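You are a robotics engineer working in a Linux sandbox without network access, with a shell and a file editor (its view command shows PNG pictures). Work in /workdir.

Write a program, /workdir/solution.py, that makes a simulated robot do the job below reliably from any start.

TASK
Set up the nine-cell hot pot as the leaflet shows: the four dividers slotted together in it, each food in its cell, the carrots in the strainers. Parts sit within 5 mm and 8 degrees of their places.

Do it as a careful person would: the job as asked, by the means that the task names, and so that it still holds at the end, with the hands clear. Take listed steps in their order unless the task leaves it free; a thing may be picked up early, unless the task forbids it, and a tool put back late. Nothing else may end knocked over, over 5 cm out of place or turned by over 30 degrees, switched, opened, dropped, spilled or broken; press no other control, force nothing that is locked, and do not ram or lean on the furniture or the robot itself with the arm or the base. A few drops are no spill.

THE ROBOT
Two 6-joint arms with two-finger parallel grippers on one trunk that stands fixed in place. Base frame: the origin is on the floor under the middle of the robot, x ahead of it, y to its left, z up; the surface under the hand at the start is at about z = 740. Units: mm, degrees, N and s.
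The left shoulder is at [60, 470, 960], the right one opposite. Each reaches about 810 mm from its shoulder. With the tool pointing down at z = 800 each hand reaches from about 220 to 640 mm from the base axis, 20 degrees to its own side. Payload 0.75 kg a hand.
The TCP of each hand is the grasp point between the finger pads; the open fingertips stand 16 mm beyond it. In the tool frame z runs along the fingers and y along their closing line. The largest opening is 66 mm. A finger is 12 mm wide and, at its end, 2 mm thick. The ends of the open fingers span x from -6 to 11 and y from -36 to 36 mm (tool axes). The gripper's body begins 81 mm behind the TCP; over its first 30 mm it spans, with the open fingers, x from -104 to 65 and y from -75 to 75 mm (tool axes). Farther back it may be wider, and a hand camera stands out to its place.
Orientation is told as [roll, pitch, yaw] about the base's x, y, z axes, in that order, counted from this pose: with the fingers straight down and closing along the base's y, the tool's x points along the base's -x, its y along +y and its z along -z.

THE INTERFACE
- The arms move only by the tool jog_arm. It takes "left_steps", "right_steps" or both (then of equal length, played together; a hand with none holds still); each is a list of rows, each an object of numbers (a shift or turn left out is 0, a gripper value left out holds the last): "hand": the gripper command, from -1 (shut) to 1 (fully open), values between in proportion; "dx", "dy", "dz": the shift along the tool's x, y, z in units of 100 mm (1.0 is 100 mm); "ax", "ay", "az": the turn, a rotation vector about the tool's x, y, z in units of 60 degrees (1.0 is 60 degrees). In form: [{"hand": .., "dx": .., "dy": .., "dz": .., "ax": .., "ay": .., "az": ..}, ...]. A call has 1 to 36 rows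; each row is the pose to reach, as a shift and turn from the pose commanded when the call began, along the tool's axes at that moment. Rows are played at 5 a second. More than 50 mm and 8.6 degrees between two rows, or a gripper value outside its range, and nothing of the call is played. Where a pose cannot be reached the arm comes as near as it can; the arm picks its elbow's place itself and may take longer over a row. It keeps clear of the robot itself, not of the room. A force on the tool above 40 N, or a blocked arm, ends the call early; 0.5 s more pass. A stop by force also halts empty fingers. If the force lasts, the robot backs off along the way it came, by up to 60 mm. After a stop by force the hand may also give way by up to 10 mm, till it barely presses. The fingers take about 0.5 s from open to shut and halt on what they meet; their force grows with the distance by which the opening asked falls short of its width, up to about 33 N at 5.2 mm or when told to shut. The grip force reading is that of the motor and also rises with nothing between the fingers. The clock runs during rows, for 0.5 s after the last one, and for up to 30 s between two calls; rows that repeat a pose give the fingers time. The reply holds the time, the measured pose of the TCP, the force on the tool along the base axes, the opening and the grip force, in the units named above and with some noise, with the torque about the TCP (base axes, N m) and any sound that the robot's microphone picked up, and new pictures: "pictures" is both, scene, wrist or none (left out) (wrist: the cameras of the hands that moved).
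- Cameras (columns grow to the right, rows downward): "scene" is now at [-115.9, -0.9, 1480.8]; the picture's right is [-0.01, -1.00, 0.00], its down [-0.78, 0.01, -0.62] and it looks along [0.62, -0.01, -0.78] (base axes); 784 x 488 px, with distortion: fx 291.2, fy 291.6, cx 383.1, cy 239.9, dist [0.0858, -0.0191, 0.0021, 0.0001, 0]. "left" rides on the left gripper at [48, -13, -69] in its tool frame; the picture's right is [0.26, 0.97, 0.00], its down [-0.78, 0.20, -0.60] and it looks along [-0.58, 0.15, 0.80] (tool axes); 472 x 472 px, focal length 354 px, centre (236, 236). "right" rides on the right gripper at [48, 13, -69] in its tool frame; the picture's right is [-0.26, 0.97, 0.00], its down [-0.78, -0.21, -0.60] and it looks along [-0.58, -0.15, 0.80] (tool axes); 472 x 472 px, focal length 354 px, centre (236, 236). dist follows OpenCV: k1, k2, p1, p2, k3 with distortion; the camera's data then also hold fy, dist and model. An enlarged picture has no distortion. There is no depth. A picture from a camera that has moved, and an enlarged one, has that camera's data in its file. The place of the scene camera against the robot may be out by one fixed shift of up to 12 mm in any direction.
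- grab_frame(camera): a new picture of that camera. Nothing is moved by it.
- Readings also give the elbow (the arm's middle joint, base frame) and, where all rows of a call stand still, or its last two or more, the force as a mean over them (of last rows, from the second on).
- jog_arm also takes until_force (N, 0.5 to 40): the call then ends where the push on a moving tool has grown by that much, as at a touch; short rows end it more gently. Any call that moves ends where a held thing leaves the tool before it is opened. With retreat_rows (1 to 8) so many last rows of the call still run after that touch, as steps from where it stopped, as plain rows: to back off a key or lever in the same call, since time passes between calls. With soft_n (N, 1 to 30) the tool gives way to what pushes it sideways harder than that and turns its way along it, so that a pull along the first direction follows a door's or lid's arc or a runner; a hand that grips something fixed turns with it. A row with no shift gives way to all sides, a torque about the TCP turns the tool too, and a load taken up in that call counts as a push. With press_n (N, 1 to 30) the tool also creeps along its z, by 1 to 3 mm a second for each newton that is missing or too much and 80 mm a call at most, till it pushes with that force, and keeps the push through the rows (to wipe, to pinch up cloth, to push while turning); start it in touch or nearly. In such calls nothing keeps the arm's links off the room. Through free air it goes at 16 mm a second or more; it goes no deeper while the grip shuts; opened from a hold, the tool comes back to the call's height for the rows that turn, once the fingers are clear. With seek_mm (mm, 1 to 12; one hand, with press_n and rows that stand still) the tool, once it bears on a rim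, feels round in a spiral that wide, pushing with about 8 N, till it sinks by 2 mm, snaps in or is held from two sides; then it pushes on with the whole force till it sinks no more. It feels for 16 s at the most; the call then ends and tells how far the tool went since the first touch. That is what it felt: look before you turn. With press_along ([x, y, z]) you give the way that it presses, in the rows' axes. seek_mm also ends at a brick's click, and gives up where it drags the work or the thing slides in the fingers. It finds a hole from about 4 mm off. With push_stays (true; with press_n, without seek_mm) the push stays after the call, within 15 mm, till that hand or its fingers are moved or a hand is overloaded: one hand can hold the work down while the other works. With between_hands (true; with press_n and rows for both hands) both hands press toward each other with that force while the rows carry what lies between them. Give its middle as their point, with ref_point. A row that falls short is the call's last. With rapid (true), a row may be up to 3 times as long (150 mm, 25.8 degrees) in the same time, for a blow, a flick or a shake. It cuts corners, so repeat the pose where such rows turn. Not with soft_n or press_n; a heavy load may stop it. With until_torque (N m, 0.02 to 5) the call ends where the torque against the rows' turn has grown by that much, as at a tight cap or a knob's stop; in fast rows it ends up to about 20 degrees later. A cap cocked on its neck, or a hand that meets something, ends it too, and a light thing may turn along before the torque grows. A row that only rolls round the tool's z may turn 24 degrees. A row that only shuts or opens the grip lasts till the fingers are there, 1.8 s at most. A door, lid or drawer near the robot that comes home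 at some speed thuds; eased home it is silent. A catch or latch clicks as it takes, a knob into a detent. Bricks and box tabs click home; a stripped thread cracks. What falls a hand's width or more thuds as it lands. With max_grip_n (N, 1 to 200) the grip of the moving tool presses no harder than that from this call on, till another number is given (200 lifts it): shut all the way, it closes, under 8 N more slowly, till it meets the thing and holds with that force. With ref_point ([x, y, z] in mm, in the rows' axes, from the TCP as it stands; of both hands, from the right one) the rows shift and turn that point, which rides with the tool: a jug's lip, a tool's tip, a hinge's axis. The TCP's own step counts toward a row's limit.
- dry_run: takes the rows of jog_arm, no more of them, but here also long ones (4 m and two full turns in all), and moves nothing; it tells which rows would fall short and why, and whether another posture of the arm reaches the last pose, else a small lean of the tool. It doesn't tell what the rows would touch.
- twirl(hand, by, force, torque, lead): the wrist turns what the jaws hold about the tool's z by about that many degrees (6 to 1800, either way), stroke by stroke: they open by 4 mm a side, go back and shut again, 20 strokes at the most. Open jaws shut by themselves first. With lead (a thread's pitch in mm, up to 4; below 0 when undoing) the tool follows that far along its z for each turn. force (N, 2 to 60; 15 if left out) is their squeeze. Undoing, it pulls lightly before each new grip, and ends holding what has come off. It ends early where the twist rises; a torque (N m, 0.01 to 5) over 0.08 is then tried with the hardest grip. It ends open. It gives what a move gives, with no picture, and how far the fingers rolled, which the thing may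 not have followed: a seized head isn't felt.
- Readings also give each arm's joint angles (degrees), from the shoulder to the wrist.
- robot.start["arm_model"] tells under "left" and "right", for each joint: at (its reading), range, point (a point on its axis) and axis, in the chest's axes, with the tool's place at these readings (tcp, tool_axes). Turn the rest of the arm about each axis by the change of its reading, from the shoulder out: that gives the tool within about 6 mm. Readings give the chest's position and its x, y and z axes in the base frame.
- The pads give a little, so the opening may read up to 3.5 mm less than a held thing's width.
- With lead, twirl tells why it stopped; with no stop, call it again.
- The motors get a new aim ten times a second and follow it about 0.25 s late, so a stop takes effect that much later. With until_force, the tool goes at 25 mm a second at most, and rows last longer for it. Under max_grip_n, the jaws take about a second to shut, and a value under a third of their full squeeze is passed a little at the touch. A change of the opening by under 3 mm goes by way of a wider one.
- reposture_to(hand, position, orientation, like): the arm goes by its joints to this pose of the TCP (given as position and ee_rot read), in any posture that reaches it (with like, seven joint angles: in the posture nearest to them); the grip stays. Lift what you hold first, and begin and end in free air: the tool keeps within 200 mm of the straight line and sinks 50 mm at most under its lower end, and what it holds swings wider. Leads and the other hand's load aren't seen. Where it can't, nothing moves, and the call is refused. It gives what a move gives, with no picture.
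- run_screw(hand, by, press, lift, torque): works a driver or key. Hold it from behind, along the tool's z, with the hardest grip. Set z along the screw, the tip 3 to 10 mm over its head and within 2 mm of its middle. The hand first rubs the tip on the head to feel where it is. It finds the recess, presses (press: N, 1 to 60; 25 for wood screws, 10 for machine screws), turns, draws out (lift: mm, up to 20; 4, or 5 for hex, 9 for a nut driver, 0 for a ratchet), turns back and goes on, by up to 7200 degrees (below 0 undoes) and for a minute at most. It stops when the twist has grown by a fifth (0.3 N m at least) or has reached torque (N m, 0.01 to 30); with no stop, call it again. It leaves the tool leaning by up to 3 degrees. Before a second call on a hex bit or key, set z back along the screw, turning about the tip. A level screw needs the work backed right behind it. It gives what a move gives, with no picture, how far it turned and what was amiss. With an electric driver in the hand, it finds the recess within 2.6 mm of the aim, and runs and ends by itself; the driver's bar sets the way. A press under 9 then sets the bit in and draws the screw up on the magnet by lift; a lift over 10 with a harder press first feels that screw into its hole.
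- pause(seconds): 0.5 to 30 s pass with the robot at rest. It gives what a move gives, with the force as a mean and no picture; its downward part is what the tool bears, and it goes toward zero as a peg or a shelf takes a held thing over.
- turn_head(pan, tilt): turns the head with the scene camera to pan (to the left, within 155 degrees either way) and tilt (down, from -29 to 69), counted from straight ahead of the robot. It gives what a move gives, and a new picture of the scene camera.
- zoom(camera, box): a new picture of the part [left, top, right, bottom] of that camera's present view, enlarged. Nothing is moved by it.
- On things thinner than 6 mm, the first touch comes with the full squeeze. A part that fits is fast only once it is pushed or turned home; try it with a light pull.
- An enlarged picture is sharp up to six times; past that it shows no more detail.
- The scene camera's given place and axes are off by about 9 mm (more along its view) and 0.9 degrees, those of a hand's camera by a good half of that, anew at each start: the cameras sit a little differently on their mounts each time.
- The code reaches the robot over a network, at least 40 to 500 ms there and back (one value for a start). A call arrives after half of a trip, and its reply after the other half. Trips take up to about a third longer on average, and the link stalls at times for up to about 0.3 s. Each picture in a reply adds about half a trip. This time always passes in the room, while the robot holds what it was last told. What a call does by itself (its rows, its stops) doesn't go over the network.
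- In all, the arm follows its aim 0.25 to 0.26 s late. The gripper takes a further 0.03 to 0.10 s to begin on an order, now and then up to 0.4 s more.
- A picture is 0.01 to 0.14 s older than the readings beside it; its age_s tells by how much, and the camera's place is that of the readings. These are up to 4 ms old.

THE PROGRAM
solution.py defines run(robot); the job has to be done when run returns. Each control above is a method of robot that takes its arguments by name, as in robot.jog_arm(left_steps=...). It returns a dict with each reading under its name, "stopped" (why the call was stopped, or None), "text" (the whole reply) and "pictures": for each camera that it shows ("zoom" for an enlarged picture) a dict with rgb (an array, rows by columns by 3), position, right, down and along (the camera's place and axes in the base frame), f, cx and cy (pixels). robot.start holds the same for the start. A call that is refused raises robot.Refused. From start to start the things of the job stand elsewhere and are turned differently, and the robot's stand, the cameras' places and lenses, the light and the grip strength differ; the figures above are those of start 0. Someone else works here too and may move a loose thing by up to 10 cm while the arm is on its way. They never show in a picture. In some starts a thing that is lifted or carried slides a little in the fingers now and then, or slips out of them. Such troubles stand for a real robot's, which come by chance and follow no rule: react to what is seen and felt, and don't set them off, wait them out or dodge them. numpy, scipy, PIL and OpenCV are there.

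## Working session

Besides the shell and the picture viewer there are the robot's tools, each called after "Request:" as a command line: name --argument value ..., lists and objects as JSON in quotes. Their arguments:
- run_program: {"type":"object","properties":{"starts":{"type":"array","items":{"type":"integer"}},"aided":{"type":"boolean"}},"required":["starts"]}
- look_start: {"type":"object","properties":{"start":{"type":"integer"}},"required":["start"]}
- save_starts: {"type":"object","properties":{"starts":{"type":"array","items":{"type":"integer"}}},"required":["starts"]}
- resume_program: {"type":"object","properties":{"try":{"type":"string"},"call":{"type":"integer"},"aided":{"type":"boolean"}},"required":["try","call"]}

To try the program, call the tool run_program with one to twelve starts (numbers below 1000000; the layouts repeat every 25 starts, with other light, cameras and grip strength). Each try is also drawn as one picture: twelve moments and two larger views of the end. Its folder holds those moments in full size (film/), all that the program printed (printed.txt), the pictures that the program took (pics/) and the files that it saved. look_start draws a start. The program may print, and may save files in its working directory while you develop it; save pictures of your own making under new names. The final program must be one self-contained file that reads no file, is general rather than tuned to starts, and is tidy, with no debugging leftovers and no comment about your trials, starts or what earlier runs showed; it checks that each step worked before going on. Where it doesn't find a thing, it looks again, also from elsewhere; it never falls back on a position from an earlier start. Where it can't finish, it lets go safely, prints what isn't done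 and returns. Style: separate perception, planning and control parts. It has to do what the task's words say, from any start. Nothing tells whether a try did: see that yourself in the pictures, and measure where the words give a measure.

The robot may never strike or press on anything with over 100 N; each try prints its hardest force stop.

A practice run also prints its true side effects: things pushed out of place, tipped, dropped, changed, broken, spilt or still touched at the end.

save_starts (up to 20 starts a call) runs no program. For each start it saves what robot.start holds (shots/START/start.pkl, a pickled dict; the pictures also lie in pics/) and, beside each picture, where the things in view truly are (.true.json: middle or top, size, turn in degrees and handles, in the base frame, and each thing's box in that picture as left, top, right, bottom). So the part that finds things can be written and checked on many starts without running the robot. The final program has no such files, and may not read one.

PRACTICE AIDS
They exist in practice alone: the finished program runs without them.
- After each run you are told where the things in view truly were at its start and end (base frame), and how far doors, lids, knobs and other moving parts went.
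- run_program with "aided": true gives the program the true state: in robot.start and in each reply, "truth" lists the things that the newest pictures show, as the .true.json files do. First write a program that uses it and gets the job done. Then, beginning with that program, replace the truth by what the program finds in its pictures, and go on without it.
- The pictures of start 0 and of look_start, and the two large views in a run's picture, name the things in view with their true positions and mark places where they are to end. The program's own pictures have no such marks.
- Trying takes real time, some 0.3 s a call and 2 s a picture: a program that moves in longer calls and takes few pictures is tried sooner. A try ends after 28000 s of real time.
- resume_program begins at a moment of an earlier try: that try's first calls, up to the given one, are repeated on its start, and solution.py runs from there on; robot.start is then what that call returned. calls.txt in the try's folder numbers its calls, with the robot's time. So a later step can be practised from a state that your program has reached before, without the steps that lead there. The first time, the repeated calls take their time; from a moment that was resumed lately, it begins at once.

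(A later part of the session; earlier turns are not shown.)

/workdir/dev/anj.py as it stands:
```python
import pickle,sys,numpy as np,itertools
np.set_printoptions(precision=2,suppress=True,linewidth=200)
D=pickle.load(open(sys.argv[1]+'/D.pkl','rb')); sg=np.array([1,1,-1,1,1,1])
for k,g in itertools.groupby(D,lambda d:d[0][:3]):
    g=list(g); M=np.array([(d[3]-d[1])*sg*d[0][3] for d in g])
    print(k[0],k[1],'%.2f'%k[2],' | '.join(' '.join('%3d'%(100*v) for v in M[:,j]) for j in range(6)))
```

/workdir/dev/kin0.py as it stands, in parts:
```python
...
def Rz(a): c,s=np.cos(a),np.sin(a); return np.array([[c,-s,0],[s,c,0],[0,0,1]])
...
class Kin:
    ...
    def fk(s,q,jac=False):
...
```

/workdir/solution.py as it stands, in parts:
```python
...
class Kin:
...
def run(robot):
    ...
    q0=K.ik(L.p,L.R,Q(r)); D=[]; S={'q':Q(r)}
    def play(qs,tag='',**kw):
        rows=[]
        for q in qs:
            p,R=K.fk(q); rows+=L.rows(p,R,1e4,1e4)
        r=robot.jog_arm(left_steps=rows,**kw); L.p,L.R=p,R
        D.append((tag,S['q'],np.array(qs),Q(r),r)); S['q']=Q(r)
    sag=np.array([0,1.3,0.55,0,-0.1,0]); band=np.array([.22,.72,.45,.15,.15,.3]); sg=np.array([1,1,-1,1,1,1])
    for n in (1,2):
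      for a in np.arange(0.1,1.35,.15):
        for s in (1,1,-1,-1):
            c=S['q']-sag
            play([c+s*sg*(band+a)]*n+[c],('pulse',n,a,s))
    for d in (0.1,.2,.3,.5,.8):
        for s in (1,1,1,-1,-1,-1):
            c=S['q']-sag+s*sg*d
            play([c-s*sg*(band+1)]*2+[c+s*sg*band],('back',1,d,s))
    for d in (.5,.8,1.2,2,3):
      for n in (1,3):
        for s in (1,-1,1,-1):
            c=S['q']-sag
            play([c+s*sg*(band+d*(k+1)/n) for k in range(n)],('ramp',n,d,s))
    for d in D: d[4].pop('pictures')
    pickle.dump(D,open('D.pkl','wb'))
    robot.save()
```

Request:
run_program --starts '[1]'

```text
start 1: the program ran to its end; ended at 157 s after 143 calls; force stops 0; side effects: none; picture: runs/008_start1/film.png
truly, at the start (base frame, mm): square pot middle [573.0, 27.0, 772.0], turned -85.0 degrees; slotted divider middle [518.0, 352.0, 777.0], turned 28.0 degrees; slotted divider middle [551.0, 290.0, 777.0], turned 28.0 degrees; slotted divider middle [535.0, 321.0, 777.0], turned 28.0 degrees; slotted divider middle [568.0, 260.0, 777.0], turned 28.0 degrees; strainer middle [671.0, -199.0, 790.0], turned -94.0 degrees; strainer middle [674.0, -336.0, 790.0], turned -63.0 degrees; corn round middle [421.0, -187.0, 756.0], turned -101.0 degrees; corn round middle [486.0, -332.0, 756.0], turned -91.0 degrees; tofu cube middle [492.0, -190.0, 761.0], turned -95.0 degrees; tofu cube middle [560.0, -264.0, 761.0], turned -87.0 degrees; shiitake mushroom middle [418.0, -258.0, 756.0], turned -99.0 degrees; shiitake mushroom middle [557.0, -335.0, 756.0], turned -85.0 degrees; carrot round middle [415.0, -329.0, 756.0], turned -97.0 degrees; carrot round middle [563.0, -194.0, 756.0], turned -89.0 degrees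; soup base block middle [489.0, -261.0, 757.0], turned -93.0 degrees
truly, at the end (base frame, mm): square pot middle [573.0, 27.0, 772.0], turned -85.0 degrees; slotted divider middle [518.0, 352.0, 777.0], turned 28.0 degrees; slotted divider middle [551.0, 290.0, 777.0], turned 28.0 degrees; slotted divider middle [535.0, 321.0, 777.0], turned 28.0 degrees; slotted divider middle [568.0, 260.0, 777.0], turned 28.0 degrees; strainer middle [671.0, -199.0, 790.0], turned -94.0 degrees; strainer middle [674.0, -336.0, 790.0], turned -63.0 degrees; corn round middle [421.0, -187.0, 756.0], turned -101.0 degrees; corn round middle [486.0, -332.0, 756.0], turned -91.0 degrees; tofu cube middle [492.0, -190.0, 761.0], turned -95.0 degrees; tofu cube middle [560.0, -264.0, 761.0], turned -87.0 degrees; shiitake mushroom middle [418.0, -258.0, 756.0], turned -99.0 degrees; shiitake mushroom middle [557.0, -335.0, 756.0], turned -85.0 degrees; carrot round middle [415.0, -329.0, 756.0], turned -97.0 degrees; carrot round middle [563.0, -194.0, 756.0], turned -89.0 degrees; soup base block middle [489.0, -261.0, 757.0], turned -93.0 degrees
```

```bash
cd /workdir; python3 dev/anj.py $(ls -d runs/* | tail -1)
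```

```text
pulse 1 0.10   0   1   2   0 |  11  -6   5  -2 |  28   2 -21  -9 |  15  -1  10 -14 |  49  30 -44  -3 | -14   2  -1   4
pulse 1 0.25   0   8   2  -2 |   0   8   1  10 |  44  27  -9  31 |  12   2  21  15 |  64  55 -45  -4 |   7  18  -4  -7
pulse 1 0.40   0   6   7   0 |  -1   2   9   6 |  -1  12  20  37 |  27  13  13  18 |  15  28 -28 -16 |   3  13  13   3
pulse 1 0.55  15  17  18  10 |  -3   5  10   3 | -15  10  45   0 |   1  -3   6  17 | -12  12  26 -29 |  25  18  16  15
pulse 1 0.70  38  34  28  26 |   8  19  21  26 |  35  44  16  49 |  19   6   3  25 |  36  38 -27   2 |  13  33  26   9
pulse 1 0.85  35  38  30   5 |   4  14  44  40 | -42 -13  34  32 |  18  20   1  19 | -49 -18  12   1 |  40  23  30  11
pulse 1 1.00  25  25  50  25 |  42  10  47  15 |  20  -2  67   3 |  33  19   8  19 | -15  -2  32  -2 |   7  11  48  20
pulse 1 1.15  44  27  54   4 |  82  62  32  20 | 110  78  -8 -35 |   5  32   2  22 |  41  22 -19 -53 |  23   0  44 -11
pulse 1 1.30  46  52  24  51 |  98  89  50  33 | 119  77  93  41 |  12   5  39  23 |  62  23  41  17 |  25  32  15  56
pulse 2 0.10   7  -2   2   0 |  -1  12   3   1 |  19  32  15   0 |   9  32  20   3 |  25  26   0  11 |   5   0   7   0
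pulse 2 0.25  19  23   1   0 |  38   8   8  -5 |  25   3  24 -10 |   5   7  14   5 |   0 -13  12 -14 |  18  20  -1  -2
pulse 2 0.40  44  41  12  21 |  38  12  37  15 |  -9  20  46  -1 |  11  26  20  23 | -20   9  18 -15 |  42  25  17   5
pulse 2 0.55  58  57  30  17 |  19  38  55  43 |  41  33  37  28 |   5   4  16  11 |  22  18   0  -9 |  47  56  28  25
pulse 2 0.70  12  28  44  53 |  52  48  58  43 |  58  56   9  52 |  36  39  28  18 |  25   5 -11  27 |   5  19  29  60
pulse 2 0.85  16  51  23  23 |  50  44  61  77 |  50  63  59  51 |  35  34  26  16 |  20  47  35  28 |   0  35   9  12
pulse 2 1.00  45  42  22  44 |  93  61  68  63 |  58  35  54  29 |  -2   5  26  -2 |  31  32  45  -2 |  18  43  19  46
pulse 2 1.15   7  15  34  23 |  96 101  84  27 |  65  65  54 -33 |  28  10  12  11 |  19  27  33   2 |  -6   6  24  23
pulse 2 1.30  45  18  10  31 | 121 102  68  86 | 100  55  17  60 |  -1  24  13   9 |  45  12  -9  22 |  38   6  19  41
back 1 0.10   0  -3   6   5  16  -5 |  15  -7 -14 -19 -25 -33 |  31  -3  -9 -33 -62 -41 |  13  22  15  26  16   9 |  11   5   0 -35 -62 -24 |  -2  -8  12  18   1  -7
back 1 0.20  21  21  15  36  21  18 | -12  -1   7   8  -3 -18 |  -2  -8  14  46  19  21 |  24  15  19  16  25   5 |  12  11  17  33  24  39 |  17  29  12  23  16  47
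back 1 0.30  23  16  18   7  14  33 |  46  59   8   6 -41   0 |  57 116   4  -9 -44   0 |  27  15  27  50  29  18 |  27  75  11 -12   0  -4 |   9  25   4  38  49  30
back 1 0.50  37  49  32  45  48  44 |  44  34  46 -28  -1 -12 |  70  34  51 -47   9   8 |  54  41  61  59  59  51 |  79  41  48  -3  27  47 |  31  64  35  66  69  57
back 1 0.80  80  93  76  74  61  67 |  64 109  88  41  19  18 |  75 135 109  71  49   9 |  67  75  83  86  69  74 |  77  83  80  89  73  27 | 102 105  89 107  83  87
ramp 1 0.50  44  41  36  31 |  53  42  21  -8 |  64  71  31 -19 |  39  57  28  58 |  54  70  47   7 |  50  74  33  63
ramp 3 0.50  45  34  35  67 |  71  29  72  34 | 100  66  99  54 |  41  49  50  37 |  72  63  90  36 |  61  37  41  71
ramp 1 0.80  65  71  66  75 |  24  39  46  28 |  43  24  55  48 |  86  98  91  79 |  76  26  72  72 |  86  89  68  97
ramp 3 0.80  86  71  83  63 | 110  39  70  79 | 137  52  84 122 |  63  76  76  97 | 105  64  88  97 | 102  74  87  63
ramp 1 1.20 135 108 131  92 | 110  60 145  75 | 119  72 176  81 | 132 142 129 118 | 122  87 131 114 | 135 114 131 105
ramp 3 1.20 112 108 121 101 |  98 121 102  39 |  96 144 107  28 | 131 111  99 130 |  89 134 119  53 | 112 141 155 138
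ramp 1 2.00 207 193 219 225 | 220 135 176 224 | 227 116 153 301 | 200 199 204 195 | 186 151 169 250 | 197 163 191 205
ramp 3 2.00 185 198 200 211 | 186 213 184 217 | 162 266 175 285 | 202 216 195 217 | 176 237 187 253 | 205 214 208 214
ramp 1 3.00 343 320 322 308 | 329 219 332 214 | 355 168 386 116 | 278 307 287 299 | 329 196 342 187 | 280 300 272 271
ramp 3 3.00 312 286 298 283 | 313 292 323 290 | 354 330 350 321 | 292 286 301 305 | 329 311 319 315 | 300 284 296 290
```

```bash
cd /workdir; python3 -c "import matplotlib; print(matplotlib.__version__)"; python3 - <<'EOF'
import pickle,sys,numpy as np; sys.path.insert(0,'dev')
from kin0 import *
np.set_printoptions(precision=2,suppress=True,linewidth=200)
D=pickle.load(open('runs/008_start1/D.pkl','rb')); L=pickle.load(open('runs/008_start1/log.pkl','rb')); K=Kin(L[0][2],'left')
E=[];T=[];QQ=[]
for tag,qa,qs,qb,r in D:
    p,R,J=K.fk(qb,True); J=J.copy(); J[:3]*=180/np.pi/1000
    T.append(J.T@np.r_[r['left_wrist_force'],r['left_torque']]); E.append(qb-qs[-1]); QQ.append(np.array(r['left_joint angles'])[[0,1,3,4,5,6]]-qb)
E=np.array(E);T=np.array(T);QQ=np.array(QQ)
print('read-ik',QQ.mean(0),QQ.std(0))
for EE in (E,E+QQ):
  for j in range(6):
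    A=np.c_[T[:,j],np.ones(len(T))]; c=np.linalg.lstsq(A,EE[:,j],rcond=None)[0]; print(j,c,'std %.3f res %.3f'%(EE[:,j].std(),(EE[:,j]-A@c).std()),'tau',np.percentile(T[:,j],[2,98]))
for i in range(len(D)-16,len(D)): print(D[i][0],E[i]+QQ[i],T[i],D[i][4]['t'])
EOF
```

```text
read-ik [ 0.01 -0.01  0.01  0.    0.    0.  ] [0.03 0.04 0.07 0.04 0.06 0.04]
0 [0.17 0.02] std 0.287 res 0.283 tau [-0.61  0.61]
1 [-1.13  1.61] std 0.753 res 0.539 tau [-0.67  1.04]
2 [0.29 0.42] std 0.599 res 0.429 tau [-2.02  1.92]
3 [ 0.56 -0.02] std 0.183 res 0.168 tau [-0.24  0.25]
4 [-0.14 -0.01] std 0.326 res 0.289 tau [-1.63  1.41]
5 [4.8  0.01] std 0.289 res 0.189 tau [-0.08  0.07]
0 [0.19 0.03] std 0.290 res 0.285 tau [-0.61  0.61]
1 [-1.14  1.6 ] std 0.757 res 0.541 tau [-0.67  1.04]
2 [0.29 0.43] std 0.610 res 0.434 tau [-2.02  1.92]
3 [ 0.56 -0.01] std 0.179 res 0.165 tau [-0.24  0.25]
4 [-0.15 -0.01] std 0.334 res 0.293 tau [-1.63  1.41]
5 [4.72 0.01] std 0.284 res 0.185 tau [-0.08  0.07]
('ramp', 1, 2, 1) [-0.09  0.85  0.63 -0.09 -0.29 -0.3 ] [-0.23  0.61  1.77 -0.15  1.39 -0.05] 141.8
('ramp', 1, 2, -1) [ 0.27  2.69 -0.8   0.1   0.54  0.63] [-0.17 -0.5  -1.89  0.02 -1.54  0.05] 142.6
('ramp', 1, 2, 1) [-0.04  0.3   1.44 -0.1  -0.54 -0.34] [ 0.64  0.81  2.01  0.11  1.51 -0.09] 143.4
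('ramp', 1, 2, -1) [-0.09  1.77  1.07  0.26 -0.43  0.25] [-0.14 -0.49 -1.81  0.04 -1.47  0.02] 144.2
('ramp', 3, 2, 1) [-0.37  0.48  1.36 -0.08 -0.53 -0.29] [-0.1   0.25  1.32 -0.06  1.13 -0.05] 145.4
('ramp', 3, 2, -1) [ 0.21  1.85  0.79 -0.01 -0.3   0.15] [-0.22  0.02 -1.62 -0.02 -1.51  0.08] 146.6
('ramp', 3, 2, 1) [-0.24  0.45  1.22 -0.15 -0.42 -0.21] [ 0.24  0.62  1.82  0.02  1.4  -0.06] 147.7
('ramp', 3, 2, -1) [ 0.1   1.85  0.97 -0.01 -0.4   0.21] [ 0.3  -0.08 -1.71  0.12 -1.54  0.03] 148.9
('ramp', 1, 3, 1) [ 0.28  0.78  0.62 -0.34 -0.07 -0.45] [ 0.87  1.04  1.89  0.2   1.24 -0.06] 149.7
('ramp', 1, 3, -1) [-0.02  2.73 -1.13  0.08  1.04  0.35] [-0.7  -0.37 -1.62 -0.16 -1.33  0.03] 150.5
('ramp', 1, 3, 1) [ 0.05  0.89  0.09 -0.25  0.21 -0.55] [ 0.61  0.79  1.66  0.09  1.2  -0.05] 151.3
('ramp', 1, 3, -1) [ 0.17  2.91 -1.75  0.18  1.28  0.52] [-0.29 -0.65 -2.1  -0.05 -1.69  0.03] 152.1
('ramp', 3, 3, 1) [-0.09  0.71  0.39 -0.22  0.16 -0.26] [ 0.29  0.55  1.71  0.04  1.42 -0.03] 153.2
('ramp', 3, 3, -1) [ 0.32  2.11  0.34  0.26 -0.04  0.44] [ 0.37 -0.67 -2.02  0.19 -1.62  0.04] 154.4
('ramp', 3, 3, 1) [-0.25  0.8   0.64 -0.08 -0.13 -0.41] [ 0.15  0.73  1.74 -0.02  1.35 -0.04] 155.6
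('ramp', 3, 3, -1) [ 0.4   2.11  0.24  0.1  -0.02  0.32] [ 0.2  -0.4  -1.82  0.14 -1.55  0.04] 157.0Traceback (most recent call last):
  File "<string>", line 1, in <module>
    import matplotlib; print(matplotlib.__version__)
    ^^^^^^^^^^^^^^^^^
ModuleNotFoundError: No module named 'matplotlib'
```

```bash
cd /workdir; python3 - <<'EOF'
s=open('solution.py').read()
a=s.index("    for n in (1,2):"); b=s.index("    for d in D:")
s=s[:a]+'''    c=q0.copy()
    for v,n,m in ((.03,4,30),(.05,12,8),(.1,8,8),(.2,5,8),(.4,3,7)):
        for s in (-1,1):
            for i in range(m):
                qs=[c+s*sg*v*(k+1) for k in range(n)]; c=qs[-1]
                play(qs,('ramp',n,v,s))
'''+s[b:]
open('solution.py','w').write(s)
EOF
cat > dev/anj.py <<'EOF'
import pickle,sys,numpy as np,itertools
np.set_printoptions(precision=2,suppress=True,linewidth=200)
D=pickle.load(open(sys.argv[1]+'/D.pkl','rb')); sg=np.array([1,1,-1,1,1,1])
for k,g in itertools.groupby(D,lambda d:d[0]):
    g=list(g); M=np.array([(d[3]-d[2][-1]) for d in g])
    print(k,(' | ' if len(g)<10 else '\n   ').join(['']+[' '.join('%3d'%(100*v) for v in M[:,j]) for j in range(6)]))
EOF
```

```text
(no output)
```

Request:
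run_program --starts '[1]'

```text
start 1: the program ran to its end; ended at 211 s after 123 calls; force stops 0; side effects: none; picture: runs/009_start1/film.png
truly, at the start (base frame, mm): square pot middle [573.0, 27.0, 772.0], turned -85.0 degrees; slotted divider middle [518.0, 352.0, 777.0], turned 28.0 degrees; slotted divider middle [551.0, 290.0, 777.0], turned 28.0 degrees; slotted divider middle [535.0, 321.0, 777.0], turned 28.0 degrees; slotted divider middle [568.0, 260.0, 777.0], turned 28.0 degrees; strainer middle [671.0, -199.0, 790.0], turned -94.0 degrees; strainer middle [674.0, -336.0, 790.0], turned -63.0 degrees; corn round middle [421.0, -187.0, 756.0], turned -101.0 degrees; corn round middle [486.0, -332.0, 756.0], turned -91.0 degrees; tofu cube middle [492.0, -190.0, 761.0], turned -95.0 degrees; tofu cube middle [560.0, -264.0, 761.0], turned -87.0 degrees; shiitake mushroom middle [418.0, -258.0, 756.0], turned -99.0 degrees; shiitake mushroom middle [557.0, -335.0, 756.0], turned -85.0 degrees; carrot round middle [415.0, -329.0, 756.0], turned -97.0 degrees; carrot round middle [563.0, -194.0, 756.0], turned -89.0 degrees; soup base block middle [489.0, -261.0, 757.0], turned -93.0 degrees
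truly, at the end (base frame, mm): square pot middle [573.0, 27.0, 772.0], turned -85.0 degrees; slotted divider middle [518.0, 352.0, 777.0], turned 28.0 degrees; slotted divider middle [551.0, 290.0, 777.0], turned 28.0 degrees; slotted divider middle [535.0, 321.0, 777.0], turned 28.0 degrees; slotted divider middle [568.0, 260.0, 777.0], turned 28.0 degrees; strainer middle [671.0, -199.0, 790.0], turned -94.0 degrees; strainer middle [674.0, -336.0, 790.0], turned -63.0 degrees; corn round middle [421.0, -187.0, 756.0], turned -101.0 degrees; corn round middle [486.0, -332.0, 756.0], turned -91.0 degrees; tofu cube middle [492.0, -190.0, 761.0], turned -95.0 degrees; tofu cube middle [560.0, -264.0, 761.0], turned -87.0 degrees; shiitake mushroom middle [418.0, -258.0, 756.0], turned -99.0 degrees; shiitake mushroom middle [557.0, -335.0, 756.0], turned -85.0 degrees; carrot round middle [415.0, -329.0, 756.0], turned -97.0 degrees; carrot round middle [563.0, -194.0, 756.0], turned -89.0 degrees; soup base block middle [489.0, -261.0, 757.0], turned -93.0 degrees
```

```bash
cd /workdir; python3 dev/anj.py $(ls -d runs/* | tail -1)
```

```text
('ramp', 4, 0.03, -1) 
    -8   5  15  26  27  41  40  35  42  46  37  37  41  36  26  31  34  39  24  20  31  42  27  33  23  25  41  32  20  17
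    73  84 102 111 120 142 148 164 170 183 187 185 197 201 185 196 180 180 187 184 177 186 187 199 208 203 208 187 195 198
    20  20  19  16   7  -7  -9 -23  -5  39  39  26  15  11  49  38  56  53  40  30  52  42  40  26  18  11  15  38  26  36
    16  22   0  10  25  -7   7  19  -1  -4   6  15   6  24  29  35  11  15  33  48  -4   7  19  16  37  -8  -2  16  20  41
    26  36 -12  15  40  19  42  51  30 -11  -4   8  31  34  -4  15 -33 -23  20  23   3  16  -9   8  23  20  30  -4   4   7
    20   6   6  18   8  26  34  30  38  37  28  29  29  23   6   3   9  27   9   4  17  29   4  15   2   4  22   3  -6 -22
('ramp', 4, 0.03, 1) 
     7  -5 -15 -23 -19 -27 -33 -22 -23 -20 -12 -24 -30  -8 -20 -32 -26 -32 -23 -31 -33 -23 -30 -24 -35 -33 -30 -19 -28 -29
   181 171 155 134 124 112 103  91  79  62  55  51  63  53  50  40  38  41  39  46  37  29  74  59  48  53  44  53  47  50
    52  58  70  94  95 102  92  69  64  81  87  72  63  75  80  89  99  86  92  95 102 115  48  67  79  65  72  70  71  74
    23  11   2 -10 -14 -11 -17 -34   6  -9 -21   4  -7 -11  -2 -14   5 -14 -18  -6 -18 -29 -14 -23 -35 -31 -38 -25 -37 -23
     4  -2 -32 -10  -7 -14 -16  16  20  -4 -13  28  14 -29 -17 -28  -3 -11 -21  -4 -14 -30  31  -6 -19  11  -6  12   5  25
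   -30 -43 -44 -33 -32 -35 -44 -23 -21  -8  -9 -15 -21   8 -10 -12  -8 -21 -14 -20 -22 -12 -19 -14 -25 -18 -26 -13 -22 -20
('ramp', 12, 0.05, -1)  |  28  31  34  31  36  25  24  39 | 117 171 219 231 189 196 193 206 |  10  30   0 -18  19  28  61  23 |   7  12  -5 -10 -11   0  27  11 |  31 -17  24  34  19   2 -29  -1 |  25  16  15   4   1 -10   4  27
('ramp', 12, 0.05, 1)  | -21 -35 -22 -35 -18 -35 -27 -37 | 141  77  42  55  54  65  40  53 |  72 112 104  79  76  60 102  76 | -24   8  -8  -8 -37 -35 -26 -33 |  10  -6 -26   4  -4  17 -28  15 |   3  -4  -6 -23   2 -26 -20 -36
('ramp', 8, 0.1, -1)  |  37  32  43  48  40  33  33  36 | 137 211 210 208 187 208 182 218 |  37   2   7 -11  41  21  45  -6 |  -8  25   3  -3   0  29   6  19 | -18  30  29  33 -12   8 -17  42 |  36  26  41  46  40  13  27  32
('ramp', 8, 0.1, 1)  | -43 -43 -32 -21 -27 -21 -25 -50 | 131  49  48  64  52  55  56  49 |  75  92  86  82  96  91  85  81 |   8   5 -12 -14 -29 -31 -21   1 | -31  -3  14  10   2 -22  -5   0 | -50 -44 -40 -18  -8  -9 -22 -50
('ramp', 5, 0.2, -1)  |  33  34   7  38  42  28  32  38 | 150 179 190 205 188 197 211 199 |  10  46  30  28  25  20 -15  24 |   7   2   9  11   6  39  31   2 |   2 -16  -2   1  15   6  44  18 |  43  60 -13  34  48  14  30  22
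('ramp', 5, 0.2, 1)  | -33 -36 -41 -49 -28 -25 -38 -35 |  93  61  12  17  36  46  78  21 | 100  70 137 133 106  84  34 139 |   7   0 -18  -6 -28 -31 -19  -2 |  -6  14 -39 -45 -12  17  32 -44 | -22 -37 -43 -25 -16 -10 -40 -44
('ramp', 3, 0.4, -1)  |  29   2  38  42  50  46  31 | 149 182 190 209 193 218 193 |  55  23  27  -2  17   4  19 |  12  30   7   5  24 -20  28 | -18  20  19  29  16  20   6 |  44  -7  49  39  21  53   6
('ramp', 3, 0.4, 1)  | -29 -38 -28 -11 -26 -33 -17 |  72  24  25  48  41  34  26 | 105 120 110  64 124 101 102 | -26   6 -10 -22 -18  -6 -16 | -20  -8   5  25 -31   1 -10 | -26 -60 -24  18 -19 -13 -12
```

```bash
cd /workdir; python3 - <<'EOF'
import pickle,sys,numpy as np,itertools; sys.path.insert(0,'dev')
from kin0 import *
np.set_printoptions(precision=2,suppress=True,linewidth=200)
D=pickle.load(open('runs/009_start1/D.pkl','rb')); L=pickle.load(open('runs/009_start1/log.pkl','rb')); K=Kin(L[0][2],'left')
for k,g in itertools.groupby(D,lambda d:d[0]):
    M=[]
    for d in g:
        p,R=K.fk(d[3]); pc,Rc=K.fk(d[2][-1]); B=Rz(np.radians(d[3][0]))
        M.append(np.r_[B@(p-pc),B@Rot.from_matrix(R@Rc.T).as_rotvec(degrees=True)])
    M=np.array(M)
    print(k,(' | ' if len(M)<10 else '\n   ').join(['']+[' '.join('%3d'%(10*v) for v in M[:,j]) for j in range(6 if len(M)>10 else 3)]))
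EOF
```

```text
('ramp', 4, 0.03, -1) 
   -31 -36 -22 -31 -37 -25 -33 -32 -35 -46 -49 -46 -50 -49 -53 -56 -45 -47 -57 -52 -55 -55 -46 -46 -49 -43 -49 -45 -43 -50
     2 -12 -14 -27 -32 -34 -38 -38 -38 -40 -35 -39 -39 -40 -33 -40 -35 -40 -32 -34 -26 -40 -31 -35 -33 -20 -36 -35 -24 -29
   -75 -85 -101 -108 -112 -124 -127 -135 -150 -183 -187 -179 -184 -186 -191 -195 -190 -188 -189 -181 -185 -188 -189 -192 -197 -188 -195 -188 -189 -197
    -1  -2   0   0  -2   0   0  -1   0   0   0  -1   0  -2  -2  -3  -1  -1  -3  -4   0   0  -1  -1  -3   0   0  -1  -1  -3
    12  14  10  14  16  15  17  19  19  21  22  21  24  24  23  25  20  20  24  23  23  24  21  23  24  23  25  22  22  24
     3   0   0   0  -1  -1   0   0   0  -1   0   0   0   0  -1  -1  -2   0   0   0  -1  -1  -1  -1   0  -2  -1  -2  -2  -2
('ramp', 4, 0.03, 1) 
   -55 -54 -48 -65 -65 -64 -58 -55 -52 -49 -48 -55 -47 -36 -42 -42 -56 -47 -46 -54 -53 -53 -47 -42 -41 -45 -41 -49 -46 -55
   -13   0  13  24  22  28  35  31  18  21  18  20  29  11  19  33  22  34  26  30  35  30  32  30  43  40  39  25  37  34
   -190 -183 -175 -168 -160 -152 -139 -117 -104 -97 -93 -83 -89 -86 -85 -81 -84 -80 -81 -89 -84 -83 -90 -87 -83 -80 -75 -82 -77 -81
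    -2   0   0   1   1   1   1   3   0   0   2   0   0   1   0   1   0   1   1   0   1   2   1   2   3   3   3   2   3   2
    24  22  19  22  21  20  18  17  16  14  12  15  14  10  11  10  13  11  11  13  12  11  15  12  10  13  11  13  12  15
    -3  -3  -2  -1  -1  -1  -1  -1   0   0   0   1   0   1   0   1   2   0   0   0   0   0   0   0   0   0   0   0   0   0
('ramp', 12, 0.05, -1)  | -34 -37 -43 -38 -44 -44 -48 -38 | -28 -32 -29 -24 -29 -22 -31 -39 | -110 -169 -197 -199 -180 -191 -204 -197
('ramp', 12, 0.05, 1)  | -61 -67 -50 -50 -46 -47 -49 -53 |  27  29  22  34  28  43  34  44 | -163 -127 -91 -90 -87 -88 -87 -84
('ramp', 8, 0.1, -1)  | -35 -45 -46 -36 -43 -42 -40 -38 | -31 -37 -39 -41 -36 -39 -32 -38 | -142 -191 -193 -181 -189 -199 -187 -193
('ramp', 8, 0.1, 1)  | -46 -53 -56 -55 -58 -47 -51 -49 |  36  37  33  24  34  29  30  45 | -156 -92 -88 -99 -95 -95 -93 -83
('ramp', 5, 0.2, -1)  | -30 -46 -43 -44 -42 -38 -32 -40 | -32 -31  -9 -38 -40 -37 -38 -34 | -140 -184 -186 -199 -182 -189 -183 -192
('ramp', 5, 0.2, 1)  | -61 -49 -59 -56 -55 -56 -41 -59 |  27  33  42  46  34  33  41  32 | -136 -92 -81 -84 -86 -84 -87 -87
('ramp', 3, 0.4, -1)  | -46 -47 -47 -36 -38 -33 -32 | -30 -12 -37 -39 -52 -35 -37 | -161 -176 -185 -187 -183 -198 -184
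('ramp', 3, 0.4, 1)  | -55 -62 -62 -49 -59 -58 -53 |  34  32  29  17  29  32  21 | -119 -85 -80 -77 -99 -81 -75
```

```bash
mkdir -p /workdir/src; cd /workdir; cat > src/a_geometry.py <<'EOF'
"""Sets up the nine-cell hot pot.

The arms cannot work upright where the pot stands, so the pot is drawn near, filled in the
leaflet's order (dividers, strainers, tofu and corn, the other foods) and slid back.
Lengths are in mm; poses are 4 x 4 matrices in the base frame.
"""
import itertools

import cv2
import numpy as np
from scipy import ndimage
from scipy.spatial.transform import Rotation

# ======================================================================================
# Geometry
# ======================================================================================

DEG = np.pi / 180
X, Y, Z = np.eye(3)
TOOL_DOWN = np.diag([-1.0, 1.0, -1.0])


def unit(v):
    v = np.asarray(v, float)
    return v / np.maximum(np.linalg.norm(v, axis=-1, keepdims=True), 1e-12)


def wrap(angle, period=2 * np.pi):
    return (angle + period / 2) % period - period / 2


def turn(vector):
    """Rotation matrix of a rotation vector."""
    return cv2.Rodrigues(np.asarray(vector, float))[0]


def turn_vector(matrix):
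    return Rotation.from_matrix(matrix[:3, :3]).as_rotvec()


def swing(a, b):
    """The shortest rotation that takes direction a to direction b."""
    axis = np.cross(a, b)
    return turn(unit(axis) * np.arctan2(np.linalg.norm(axis), np.dot(a, b)))


def pose(position=(0, 0, 0), rotation=np.eye(3)):
    result = np.eye(4)
    result[:3, :3], result[:3, 3] = rotation, position
    return result


def flat_pose(x, y, z, yaw=0.0):
    return pose((x, y, z), turn(Z * yaw))


def inverse(p):
    return pose(-p[:3, :3].T @ p[:3, 3], p[:3, :3].T)


def carry(p, points):
    """Points of a frame, told in the frame that its pose p is given in."""
    return np.asarray(points, float) @ p[:3, :3].T + p[:3, 3]


def shifted(p, shift):
    return pose(p[:3, 3] + shift, p[:3, :3])


def at_height(p, z):
    return shifted(p, Z * (z - p[2, 3]))


def nudged(p, twist):
    """The pose shifted (first three numbers) and turned (last three) along its own axes."""
    return p @ pose(twist[:3], turn(twist[3:]))


def twist_between(a, b):
    step = inverse(a) @ b
    return np.r_[step[:3, 3], turn_vector(step)]


def gap(a, b):
    """Distance and angle between two poses."""
    twist = twist_between(a, b)
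    return np.linalg.norm(twist[:3]), np.linalg.norm(twist[3:])


def yaw_of(p):
    return np.arctan2(p[1, 0], p[0, 0])


def tilt_of(p):
    return np.arccos(np.clip(p[2, 2], -1, 1))


def tool_pose(position, yaw, along=-Z):
    """A hand turned by yaw about the vertical, then leaned so that its fingers point along."""
    return pose(position, swing(-Z, unit(along)) @ turn(Z * yaw) @ TOOL_DOWN)


def tool_yaw(p):
    return yaw_of(swing(p[:3, 2], -Z) @ p[:3, :3] @ TOOL_DOWN)


class Chain:
    """Kinematics of one arm: waist, shoulder, elbow and a roll-pitch-roll wrist."""

    WRIST_TO_TOOL = np.array([[0.0, 0, 1], [0, 1, 0], [-1, 0, 0]])
    MASSES = (0.8, 0.7, 0.7)

    def __init__(self, model, chest):
        points = np.array(model["point"]) + chest
        self.shoulder = points[1]
        self.upper = np.linalg.norm(points[3] - points[1])
        self.fore = np.linalg.norm(points[5] - points[3])
        self.hand = np.linalg.norm(np.array(model["tcp"]) + chest - points[5])

    def frames(self, q):
        """The tool's pose, and a point on each joint's axis with that axis."""
        rotation, place, points, axes = np.eye(3), self.shoulder, [], []
        for axis, angle, length in zip((Z, Y, Y, X, Y, X), q, (0, self.upper, self.fore, 0, 0, self.hand)):
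            points.append(place)
            axes.append(rotation @ axis)
            rotation = rotation @ turn(axis * angle)
            place = place + rotation[:, 0] * length
        return pose(place, rotation @ self.WRIST_TO_TOOL), np.array(points), np.array(axes)

    def tool(self, q):
        return self.frames(q)[0]

    def to_wrist(self, tool):
        return tool[:3, 3] - tool[:3, 2] * self.hand - self.shoulder

    def joints(self, tool):
        wrist = self.to_wrist(tool)
        span = min(np.linalg.norm(wrist), self.upper + self.fore - 0.5)
        elbow = np.arccos(np.clip((span**2 - self.upper**2 - self.fore**2) / (2 * self.upper * self.fore), -1, 1))
        waist = np.arctan2(wrist[1], wrist[0])
        shoulder = -np.arctan2(wrist[2], np.hypot(*wrist[:2]))
        shoulder -= np.arctan2(self.fore * np.sin(elbow), self.upper + self.fore * np.cos(elbow))
        m = (turn(Z * waist) @ turn(Y * (shoulder + elbow))).T @ tool[:3, :3] @ self.WRIST_TO_TOOL.T
        return np.array([waist, shoulder, elbow, np.arctan2(m[1, 0], -m[2, 0]),
                         np.arccos(np.clip(m[0, 0], -1, 1)), np.arctan2(m[0, 1], m[0, 2])])

    def slack(self, tool):
        """How much farther the arm could stretch."""
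        return self.upper + self.fore - np.linalg.norm(self.to_wrist(tool))

    def reaches(self, tool, slack=12.0):
        q = self.joints(tool) / DEG
        return self.slack(tool) > slack and q[2] < 150 and abs(q[3]) < 100 and 12 < q[4] < 119 and abs(q[5]) < 166

    def loads(self, q):
        """Rough torque of the arm's own weight about each joint (N m)."""
        tool, points, axes = self.frames(q)
        lumps = (points[2], points[3], (points[3] + tool[:3, 3]) / 2 - 15 * tool[:3, 0])
        torques = np.zeros(6)
        for lump, mass, joints in zip(lumps, self.MASSES, (2, 3, 6)):
            moment = np.cross(lump - points[:joints], -Z * mass * 9.81e-3)
            torques[:joints] += np.sum(moment * axes[:joints], axis=1)
        return torques
EOF
cat > src/m_control.py <<'EOF'


# ======================================================================================
# Control: moving soft arms with friction
# ======================================================================================

MAX_OPENING = 66.0
MAX_ROWS = 36


class Trouble(Exception):
    """A step did not work out."""


class Link:
    """The robot's controls, with the newest readings kept."""

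    def __init__(self, robot):
        self.robot = robot
        self.readings = dict(robot.start)

    def call(self, name, **arguments):
        try:
            reply = getattr(self.robot, name)(**arguments)
        except self.robot.Refused as refusal:
            raise Trouble(f"{name} was refused: {refusal}") from refusal
        self.readings.update(reply)
        return reply


class Friction:
    """Learns how far each joint's command has to lead it: sag plus a band against the motion."""

    PRIOR = np.array([[0, 0, .27, 0], [0, -.14, .25, .05], [0, -.15, .2, .05],
                      [0, 0, .15, 0], [0, 0, .1, 0], [0, 0, .25, 0]]) * DEG
    SPREAD = np.array([[.03, 0, .1, 0], [.15, .05, .15, .02], [.1, .06, .1, .02],
                       [.03, .3, .05, .1], [.03, .3, .05, .1], [.03, .3, .08, 0]]) * DEG
    NOISE = 0.2 * DEG

    def __init__(self):
        self.weights = self.PRIOR.copy()
        self.covariance = np.array([np.diag(s**2) for s in self.SPREAD])

    @staticmethod
    def features(loads, way):
        return np.stack([np.ones(6), loads, way, way * np.abs(loads)], axis=1)

    def lead(self, loads, way):
        return np.sum(self.weights * self.features(loads, way), axis=1)

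    def learn(self, loads, way, lead, joints):
        features = self.features(loads, way)
        for j in np.flatnonzero(joints):
            spread = self.covariance[j] @ features[j]
            variance = features[j] @ spread + self.NOISE**2
            surprise = np.clip(lead[j] - self.weights[j] @ features[j], -2.5 * variance**0.5, 2.5 * variance**0.5)
            self.weights[j] += spread * surprise / variance
            self.covariance[j] -= np.outer(spread, spread) / variance


class Drive:
    """Moves one arm so that its readings follow a path."""

    def __init__(self, link, side):
        self.link, self.side = link, side
        self.chain = Chain(link.readings["arm_model"][side], np.round(link.readings["chest position"]))
        self.friction = Friction()
        self.command = self.reading
        self.command_known = False
        self.way = np.zeros(6)

    @property
    def reading(self):
        angles = self.link.readings[self.side + "_ee_rot"]
        rotation = Rotation.from_euler("xyz", angles, degrees=True).as_matrix() @ TOOL_DOWN
        return pose(self.link.readings[self.side + "_position"], rotation)

    @property
    def opening(self):
        return self.link.readings[self.side + "_gripper_width"]

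    def anchor(self):
        """Gives the arm an absolute command where it stands, since rows count from the command."""
        q = self.chain.joints(self.reading)
        command = self.chain.tool(q + self.friction.lead(self.chain.loads(q), np.zeros(6)))
        angles = Rotation.from_matrix(command[:3, :3] @ TOOL_DOWN).as_euler("xyz", degrees=True)
        self.link.call("reposture_to", hand=self.side, position=command[:3, 3].tolist(),
                       orientation=angles.tolist(), like=list(self.link.readings[self.side + "_joint angles"]))
        self.command, self.command_known, self.way = command, True, np.zeros(6)

    def play(self, commands, openings=None, **options):
        for first in range(0, len(commands), MAX_ROWS):
            rows = []
            for k, command in enumerate(commands[first:first + MAX_ROWS], first):
                twist = twist_between(self.command, command) / np.repeat([100, 60 * DEG], 3)
                rows.append(dict(zip(("dx", "dy", "dz", "ax", "ay", "az"), twist.tolist())))
                if openings is not None:
                    rows[-1]["hand"] = float(np.clip(2 * openings[k] / MAX_OPENING - 1, -1, 1))
            reply = self.link.call("jog_arm", **{self.side + "_steps": rows}, **options)
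            self.command = command
            if reply["stopped"] or "out of reach" in reply["text"]:
                self.command, self.command_known = self.reading, False
                raise Trouble(f"the {self.side} arm stopped: {reply['stopped'] or 'out of reach'}")

    def set_fingers(self, openings, **options):
        self.play([self.command] * len(openings), openings, **options)

    def between(self, a, b, share):
        """A pose on the way from a to b; the wrist turns the way that keeps it within its range."""
        headings = [np.arctan2(*self.chain.to_wrist(p)[1::-1]) for p in (a, b)]
        yaws = [heading + wrap(tool_yaw(p) - heading) for p, heading in zip((a, b), headings)]
        blend = a + (b - a) * share
        return tool_pose(blend[:3, 3], yaws[0] + (yaws[1] - yaws[0]) * share, blend[:3, 2])

    def path(self, stations, speed):
        """Poses for the rows through the stations, easing in and out; speed is in mm a row."""
        stations = [self.reading] + list(stations)
        lengths = []
        for a, b in zip(stations, stations[1:]):
            angle = 2 * gap(a, self.between(a, b, 0.5))[1] / DEG
            lengths.append(max(gap(a, b)[0] / speed, angle / min(6.0, speed / 3), 1e-3))
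        marks = np.r_[0, np.cumsum(lengths)]
        count = int(np.ceil(marks[-1])) + 3
        pace = np.minimum(1, np.minimum(np.arange(1, count + 1) / 3, np.arange(count, 0, -1) / 4))
        poses = []
        for mark in np.cumsum(pace) / pace.sum() * marks[-1]:
            k = min(np.searchsorted(marks, mark) - 1, len(lengths) - 1)
            poses.append(self.between(stations[k], stations[k + 1], (mark - marks[k]) / lengths[k]))
        return poses

    def move(self, stations, speed=25.0, opening=None, free=True):
        """Leads each joint by its sag and friction, so that the readings pass through the stations."""
        track = np.array([self.chain.joints(p) for p in [self.reading] + self.path(stations, speed)])
        lead = self.chain.joints(self.command) - track[0]
        way, run = self.way.copy(), np.zeros(6)
        extra = lead - self.friction.lead(self.chain.loads(track[0]), way)
        commands = []
        for k, q in enumerate(track):
            ahead = track[min(k + 3, len(track) - 1)] - q
            flips = (np.abs(ahead) > 0.05 * DEG) & (np.sign(ahead) != way)
            way[flips], run[flips] = np.sign(ahead[flips]), 0
            step = np.abs(q - track[max(k - 1, 0)])
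            run += step
            if self.command_known:
                extra = np.where(flips, 0, extra * np.exp(-step / (1.5 * DEG)))
            commands.append(self.chain.tool(q + extra + self.friction.lead(self.chain.loads(q), way)))
        self.way = way
        self.play(commands, None if opening is None else [opening] * len(commands))
        if free and self.command_known:
            q = self.chain.joints(self.reading)
            self.friction.learn(self.chain.loads(q), way, self.chain.joints(self.command) - q, run > 1.2 * DEG)

    def settle(self, goal, distance=0.9, angle=0.6 * DEG, tries=5):
        for _ in range(tries):
            off, turned = gap(self.reading, goal)
            if off < distance and turned < angle:
                return
            self.move([goal], speed=3.0)
EOF
cat > dev/log.py <<'EOF'


import pickle, time
np.set_printoptions(precision=2, suppress=True, linewidth=170)
class Log:
    def __init__(s,robot):
        s._r=robot; s.start=robot.start; s.Refused=robot.Refused; s.log=[('start',{},s.strip(robot.start))]
    def strip(s,r):
        r=dict(r); r['pictures']={k:{a:(b if a!='rgb' else cv2.imencode('.png',b)[1]) for a,b in v.items()} for k,v in r.get('pictures',{}).items()}; return r
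    def __getattr__(s,n):
        def f(**kw):
            r=getattr(s._r,n)(**kw); s.log.append((n,kw,s.strip(r))); return r
        return f
    def save(s): pickle.dump(s.log,open('log.pkl','wb'))
EOF
cat src/a_geometry.py src/m_control.py dev/log.py > solution.py; cat >> solution.py <<'EOF'
def run(robot):
    robot=Log(robot)
    try: work(robot)
    finally: robot.save()
def work(robot):
    link=Link(robot); L=Drive(link,'left'); R=Drive(link,'right'); L.anchor(); R.anchor()
    def go(A,*ps,speed=25,pic=False,**kw):
        for p in ps:
            if not A.chain.reaches(p): print('unreach',p[:3,3],A.chain.joints(p)/DEG); return
        A.move(ps,speed,**kw); e=A.reading[:3,3]-ps[-1][:3,3]; n=len(robot.log)
        if kw.get('free',True): A.settle(ps[-1])
        print(A.side[0],e,len(robot.log)-n,'%.1f'%gap(A.reading,ps[-1])[0],end='; ')
        if pic: link.call('grab_frame',camera=A.side)
    T=lambda x,y,z,yaw,a=(0,0):tool_pose((x,y,z),yaw*DEG,(np.tan(a[0]*DEG),np.tan(a[1]*DEG),-1))
    go(L,T(300,480,1000,-30)); go(R,T(300,-480,1000,30))
    r=link.call('turn_head',pan=0,tilt=50); c=r['pictures']['scene']; tr=r['truth']
    def z(P,w=130,h=81):
        d=np.array(P)-c['position']; u=c['cx']+c['f']*(d@c['right'])/(d@c['along']); v=c['cy']+c['f']*(d@c['down'])/(d@c['along'])
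        link.call('zoom',camera='scene',box=[int(u-w/2),int(v-h/2),int(u+w/2),int(v+h/2)])
    px,py,_=tr[0]['centre']; dv=np.mean([t['centre'] for t in tr[1:5]],0); dyaw=tr[1]['yaw']
    z([560,30,772],290,180); z([px,py,772]); z(dv); z([560,-260,772],160,100); z([800,115,850],160,110)
    x=px-117; a=(0,0) if x<440 else (6,-6)
    go(L,T(x-20,py+20,870,-90,a),pic=True)
    go(L,T(x,py,840,-90,a),opening=45,pic=True); go(L,T(x,py,797,-90,a),speed=8,pic=True)
    L.set_fingers([0]*4)
    go(L,T(220,py,797,-90,a),speed=8,free=False)
    go(L,L.reading,speed=8,free=False)
    L.set_fingers([40]*4)
    go(L,at_height(L.reading,880),T(300,480,1000,-30),opening=66)
    z([345,py,772],140,95)
    for p in (T(345,90,900,-90),T(345,30,850,-90),T(250,20,900,0),T(290,20,850,0),T(270,110,960,-45),T(345,190,900,-90,(0,15)),T(400,100,900,-135),T(345,120,960,-90,(0,25)),T(300,-30,880,60),T(310,10,850,-45,(10,-10))):
        go(L,p,pic=True)
    u=np.array([np.cos(dyaw*DEG),np.sin(dyaw*DEG),0])
    go(L,T(*(dv-80*u+Z*170),dyaw,(-10,0)),pic=True)
    go(L,T(*(dv+Z*70),dyaw),pic=True)
    go(L,T(dv[0],dv[1]+130,880,dyaw-105,(0,15)),pic=True)
    go(L,T(300,480,1000,-30))
    for p in (T(345,-70,900,90),T(330,0,850,90),T(250,20,900,0),T(290,20,850,0),T(270,-70,960,45),T(345,-160,900,90,(0,-15)),T(400,-70,900,135),T(345,-100,960,90,(0,-25)),T(290,70,880,-30,(5,12)),T(370,70,850,45,(10,17))):
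        go(R,p,pic=True)
    go(R,T(305,-40,860,90,(0,-10)),pic=True); link.call('zoom',camera='right',box=[156,216,316,376])
    fx,fy,_=tr[-1]['centre']
    go(R,T(fx-60,fy,930,0),pic=True); go(R,T(fx,fy,830,0),pic=True); go(R,T(fx-72,fy,820,45),pic=True); go(R,T(fx,fy-72,820,90),pic=True)
    sx,sy,_=tr[6]['centre']
    go(R,T(min(sx-90,600),sy,900,0),pic=True); go(R,T(min(sx-100,590),sy,850,0,(-10,0)),pic=True)
    go(R,T(330,-60,900,90,(0,50)))
    for yaw in (0,90,-45):
        go(L,T(330,110,830,yaw),opening=40)
        go(R,T(330,-50,830,75,(0,-28)),pic=True); z([330,110,860])
    for A in (L,R):
        for o in (66,50,36,20,8,0):
            if o==66: go(A,T(330,250 if A is L else -250,900,0,(25,0)) @ pose(rotation=turn(Y*-0.9)))
            A.set_fingers([o]*4); link.call('grab_frame',camera=A.side)
    print(); print(L.friction.weights.T/DEG); print(R.friction.weights.T/DEG)
EOF
```

```text
(no output)
```

Request:
run_program --starts '[0]' --aided true

```text
start 0: the program crashed; ended at 314 s after 169 calls; force stops 1, the hardest at 100 N; side effects: none; picture: runs/010_start0/film.png
truly, at the start (base frame, mm): square pot middle [532.0, 32.0, 772.0], turned -91.0 degrees; slotted divider middle [577.0, 346.0, 777.0], turned -13.0 degrees; slotted divider middle [560.0, 278.0, 777.0], turned -13.0 degrees; slotted divider middle [569.0, 312.0, 777.0], turned -13.0 degrees; slotted divider middle [552.0, 244.0, 777.0], turned -13.0 degrees; strainer middle [691.0, -206.0, 790.0], turned -84.0 degrees; strainer middle [687.0, -310.0, 790.0], turned -66.0 degrees; corn round middle [428.0, -176.0, 756.0], turned -101.0 degrees; corn round middle [492.0, -322.0, 756.0], turned -91.0 degrees; tofu cube middle [499.0, -180.0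, 761.0], turned -95.0 degrees; tofu cube middle [567.0, -254.0, 761.0], turned -87.0 degrees; shiitake mushroom middle [425.0, -247.0, 756.0], turned -99.0 degrees; shiitake mushroom middle [563.0, -325.0, 756.0], turned -85.0 degrees; carrot round middle [421.0, -318.0, 756.0], turned -97.0 degrees; carrot round middle [570.0, -183.0, 756.0], turned -89.0 degrees; soup base block middle [496.0, -251.0, 757.0], turned -93.0 degrees
truly, at the end (base frame, mm): square pot middle [347.0, 33.0, 772.0], turned -91.0 degrees; slotted divider middle [577.0, 346.0, 777.0], turned -13.0 degrees; slotted divider middle [560.0, 278.0, 777.0], turned -13.0 degrees; slotted divider middle [569.0, 312.0, 777.0], turned -13.0 degrees; slotted divider middle [552.0, 244.0, 777.0], turned -13.0 degrees; strainer middle [691.0, -206.0, 790.0], turned -84.0 degrees; strainer middle [687.0, -310.0, 790.0], turned -66.0 degrees; corn round middle [428.0, -176.0, 756.0], turned -101.0 degrees; tofu cube middle [567.0, -254.0, 761.0], turned -87.0 degrees; shiitake mushroom middle [425.0, -247.0, 756.0], turned -99.0 degrees; shiitake mushroom middle [563.0, -325.0, 756.0], turned -85.0 degrees; carrot round middle [570.0, -183.0, 756.0], turned -89.0 degrees; food tray middle [496.0, -251.0, 745.0], turned -93.0 degrees; divider rack middle [565.0, 295.0, 754.0], turned -103.0 degrees
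l [ 2.5  0.2 -2.3] 1 0.9; r [ 2.6 -0.3  0.4] 3 0.9; l [-1.   0.   0.5] 5 2.8; l [-1.5  1.2 -0.2] 2 0.6; l [0.2 0.7 0.3] 0 0.8; l [12.9  5.4 -1.5] 0 14.1; l [-0.9 -0.1 -0.1] 0 0.9; l [-0.5 -1.3 -4.4] 3 0.5; l [-0.5 -0.2 -0.9] 3 0.6; l [-1.5 -0.1 -0.1] 1 0.5; l [-0.3  0.8 -2. ] 2 0.9; l [-0.6 -0.4 -0.8] 4 0.8; l [ 0.6 -2.   1.1] 3 0.3; l [ 0.9 -1.8  2.3] 3 0.4; l [ 0.4  0.4 -0.1] 0 0.6; l [ 0.4  0.  -0.5] 0 0.6; l [-0.7 -0.9 -0.4] 5 1.6; l [-0.4 -0.1  0.5] 0 0.6; l [-0.25 -0.1  -0.7 ] 0 0.7; l [-0.9  0.   0.2] 2 0.6; l [-0.3  0.2 -0.8] 0 0.9; l [ 0.3 -0.1  0.7] 0 0.8; r [-1.3 -1.2  1.7] 1 0.8; r [-0.8 -1.  -1. ] 1 0.7; r [1.4 0.7 4.1] 5 1.3; r [ 0.7 -0.9 -0.4] 2 0.7; r [-1.2 -0.3  0.4] 5 1.1; r [ 1.6  0.4 -1.2] 4 0.7; r [-0.1  0.1  0.6] 0 0.6; r [ 1.6  1.4 -0.2] 1 0.6; r [-1.5 -1.2 -2.6] 1 0.2; r [0.2 1.8 1. ] 1 0.8; r [ 1.5 -0.1 -0.1] 5 1.2; r [1.9 1.5 1.6] 5 0.9; r [ 0.6 -0.8 -1.1] 5 1.7; r [ 0.9 -1.3 -0.5] 1 0.6; r [ 1.1 -1.6 -0.2] 3 0.3; r [ 0.1 -0.6 -0.3] 0 0.7; r [0.3 0.4 0.4] 0 0.6; r [-0.5 -0.1 -0.5] 0 0.7; l [0.4 1.  0.8] 5 0.5; Traceback (most recent call last):
  File "<frozen runpy>", line 203, in _run_module_as_main
  File "<frozen runpy>", line 88, in _run_code
  File "solution.py", line 338, in run
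    try: work(robot)
         ~~~~^^^^^^^
  File "solution.py", line 383, in work
    go(R,T(330,-50,830,75,(0,-28)),pic=True); z([330,110,860])
    ~~^^^^^^^^^^^^^^^^^^^^^^^^^^^^^^^^^^^^^^
  File "solution.py", line 345, in go
    A.move(ps,speed,**kw); e=A.reading[:3,3]-ps[-1][:3,3]; n=len(robot.log)
    ~~~~~~^^^^^^^^^^^^^^^
  File "solution.py", line 311, in move
    self.play(commands, None if opening is None else [opening] * len(commands))
    ~~~~~~~~~^^^^^^^^^^^^^^^^^^^^^^^^^^^^^^^^^^^^^^^^^^^^^^^^^^^^^^^^^^^^^^^^^^
  File "solution.py", line 266, in play
    raise Trouble(f"the {self.side} arm stopped: {reply['stopped'] or 'out of reach'}")
<run_path>.Trouble: the right arm stopped: stopped in row 18 (left hand): the force on the tool passed its limit at 100 N (the readings are from after the stop) (hand on the other arm); the commanded pose is now the measured one
```

```bash
cd /workdir; python3 - <<'EOF'
s=open('solution.py').read()
a=s.index("    go(R,T(330,-60,900,90,(0,50)))"); b=s.index("    for A in (L,R):")
s=s[:a]+'''    go(R,T(300,-170,900,90)); go(R,T(300,-170,900,105,(0,35)))
    for yaw in (0,90,45):
        go(L,T(300,160,920,yaw),opening=40)
        cc=link.call('grab_frame',camera='right')['pictures']['right']
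        d=np.array([300,160,955])-cc['position']; u=236+354*(d@cc['right'])/(d@cc['along']); v=236+354*(d@cc['down'])/(d@cc['along'])
        link.call('zoom',camera='right',box=[int(u-80),int(v-80),int(u+80),int(v+80)])
'''+s[b:]
s=s.replace("print(A.side[0],e,len(robot.log)-n,'%.1f'%gap(A.reading,ps[-1])[0],end='; ')","")
s=s.replace("T(330,250 if A is L else -250,900,0,(25,0)) @ pose(rotation=turn(Y*-0.9))","T(260,300 if A is L else -250,850,-60 if A is L else 60,(0,15 if A is L else -15))")
s=s.replace("            if o==66: go(A,","            if o==66: go(A,T(260,300 if A is L else -250,920,0),")
open('solution.py','w').write(s)
EOF
```

```text
(no output)
```

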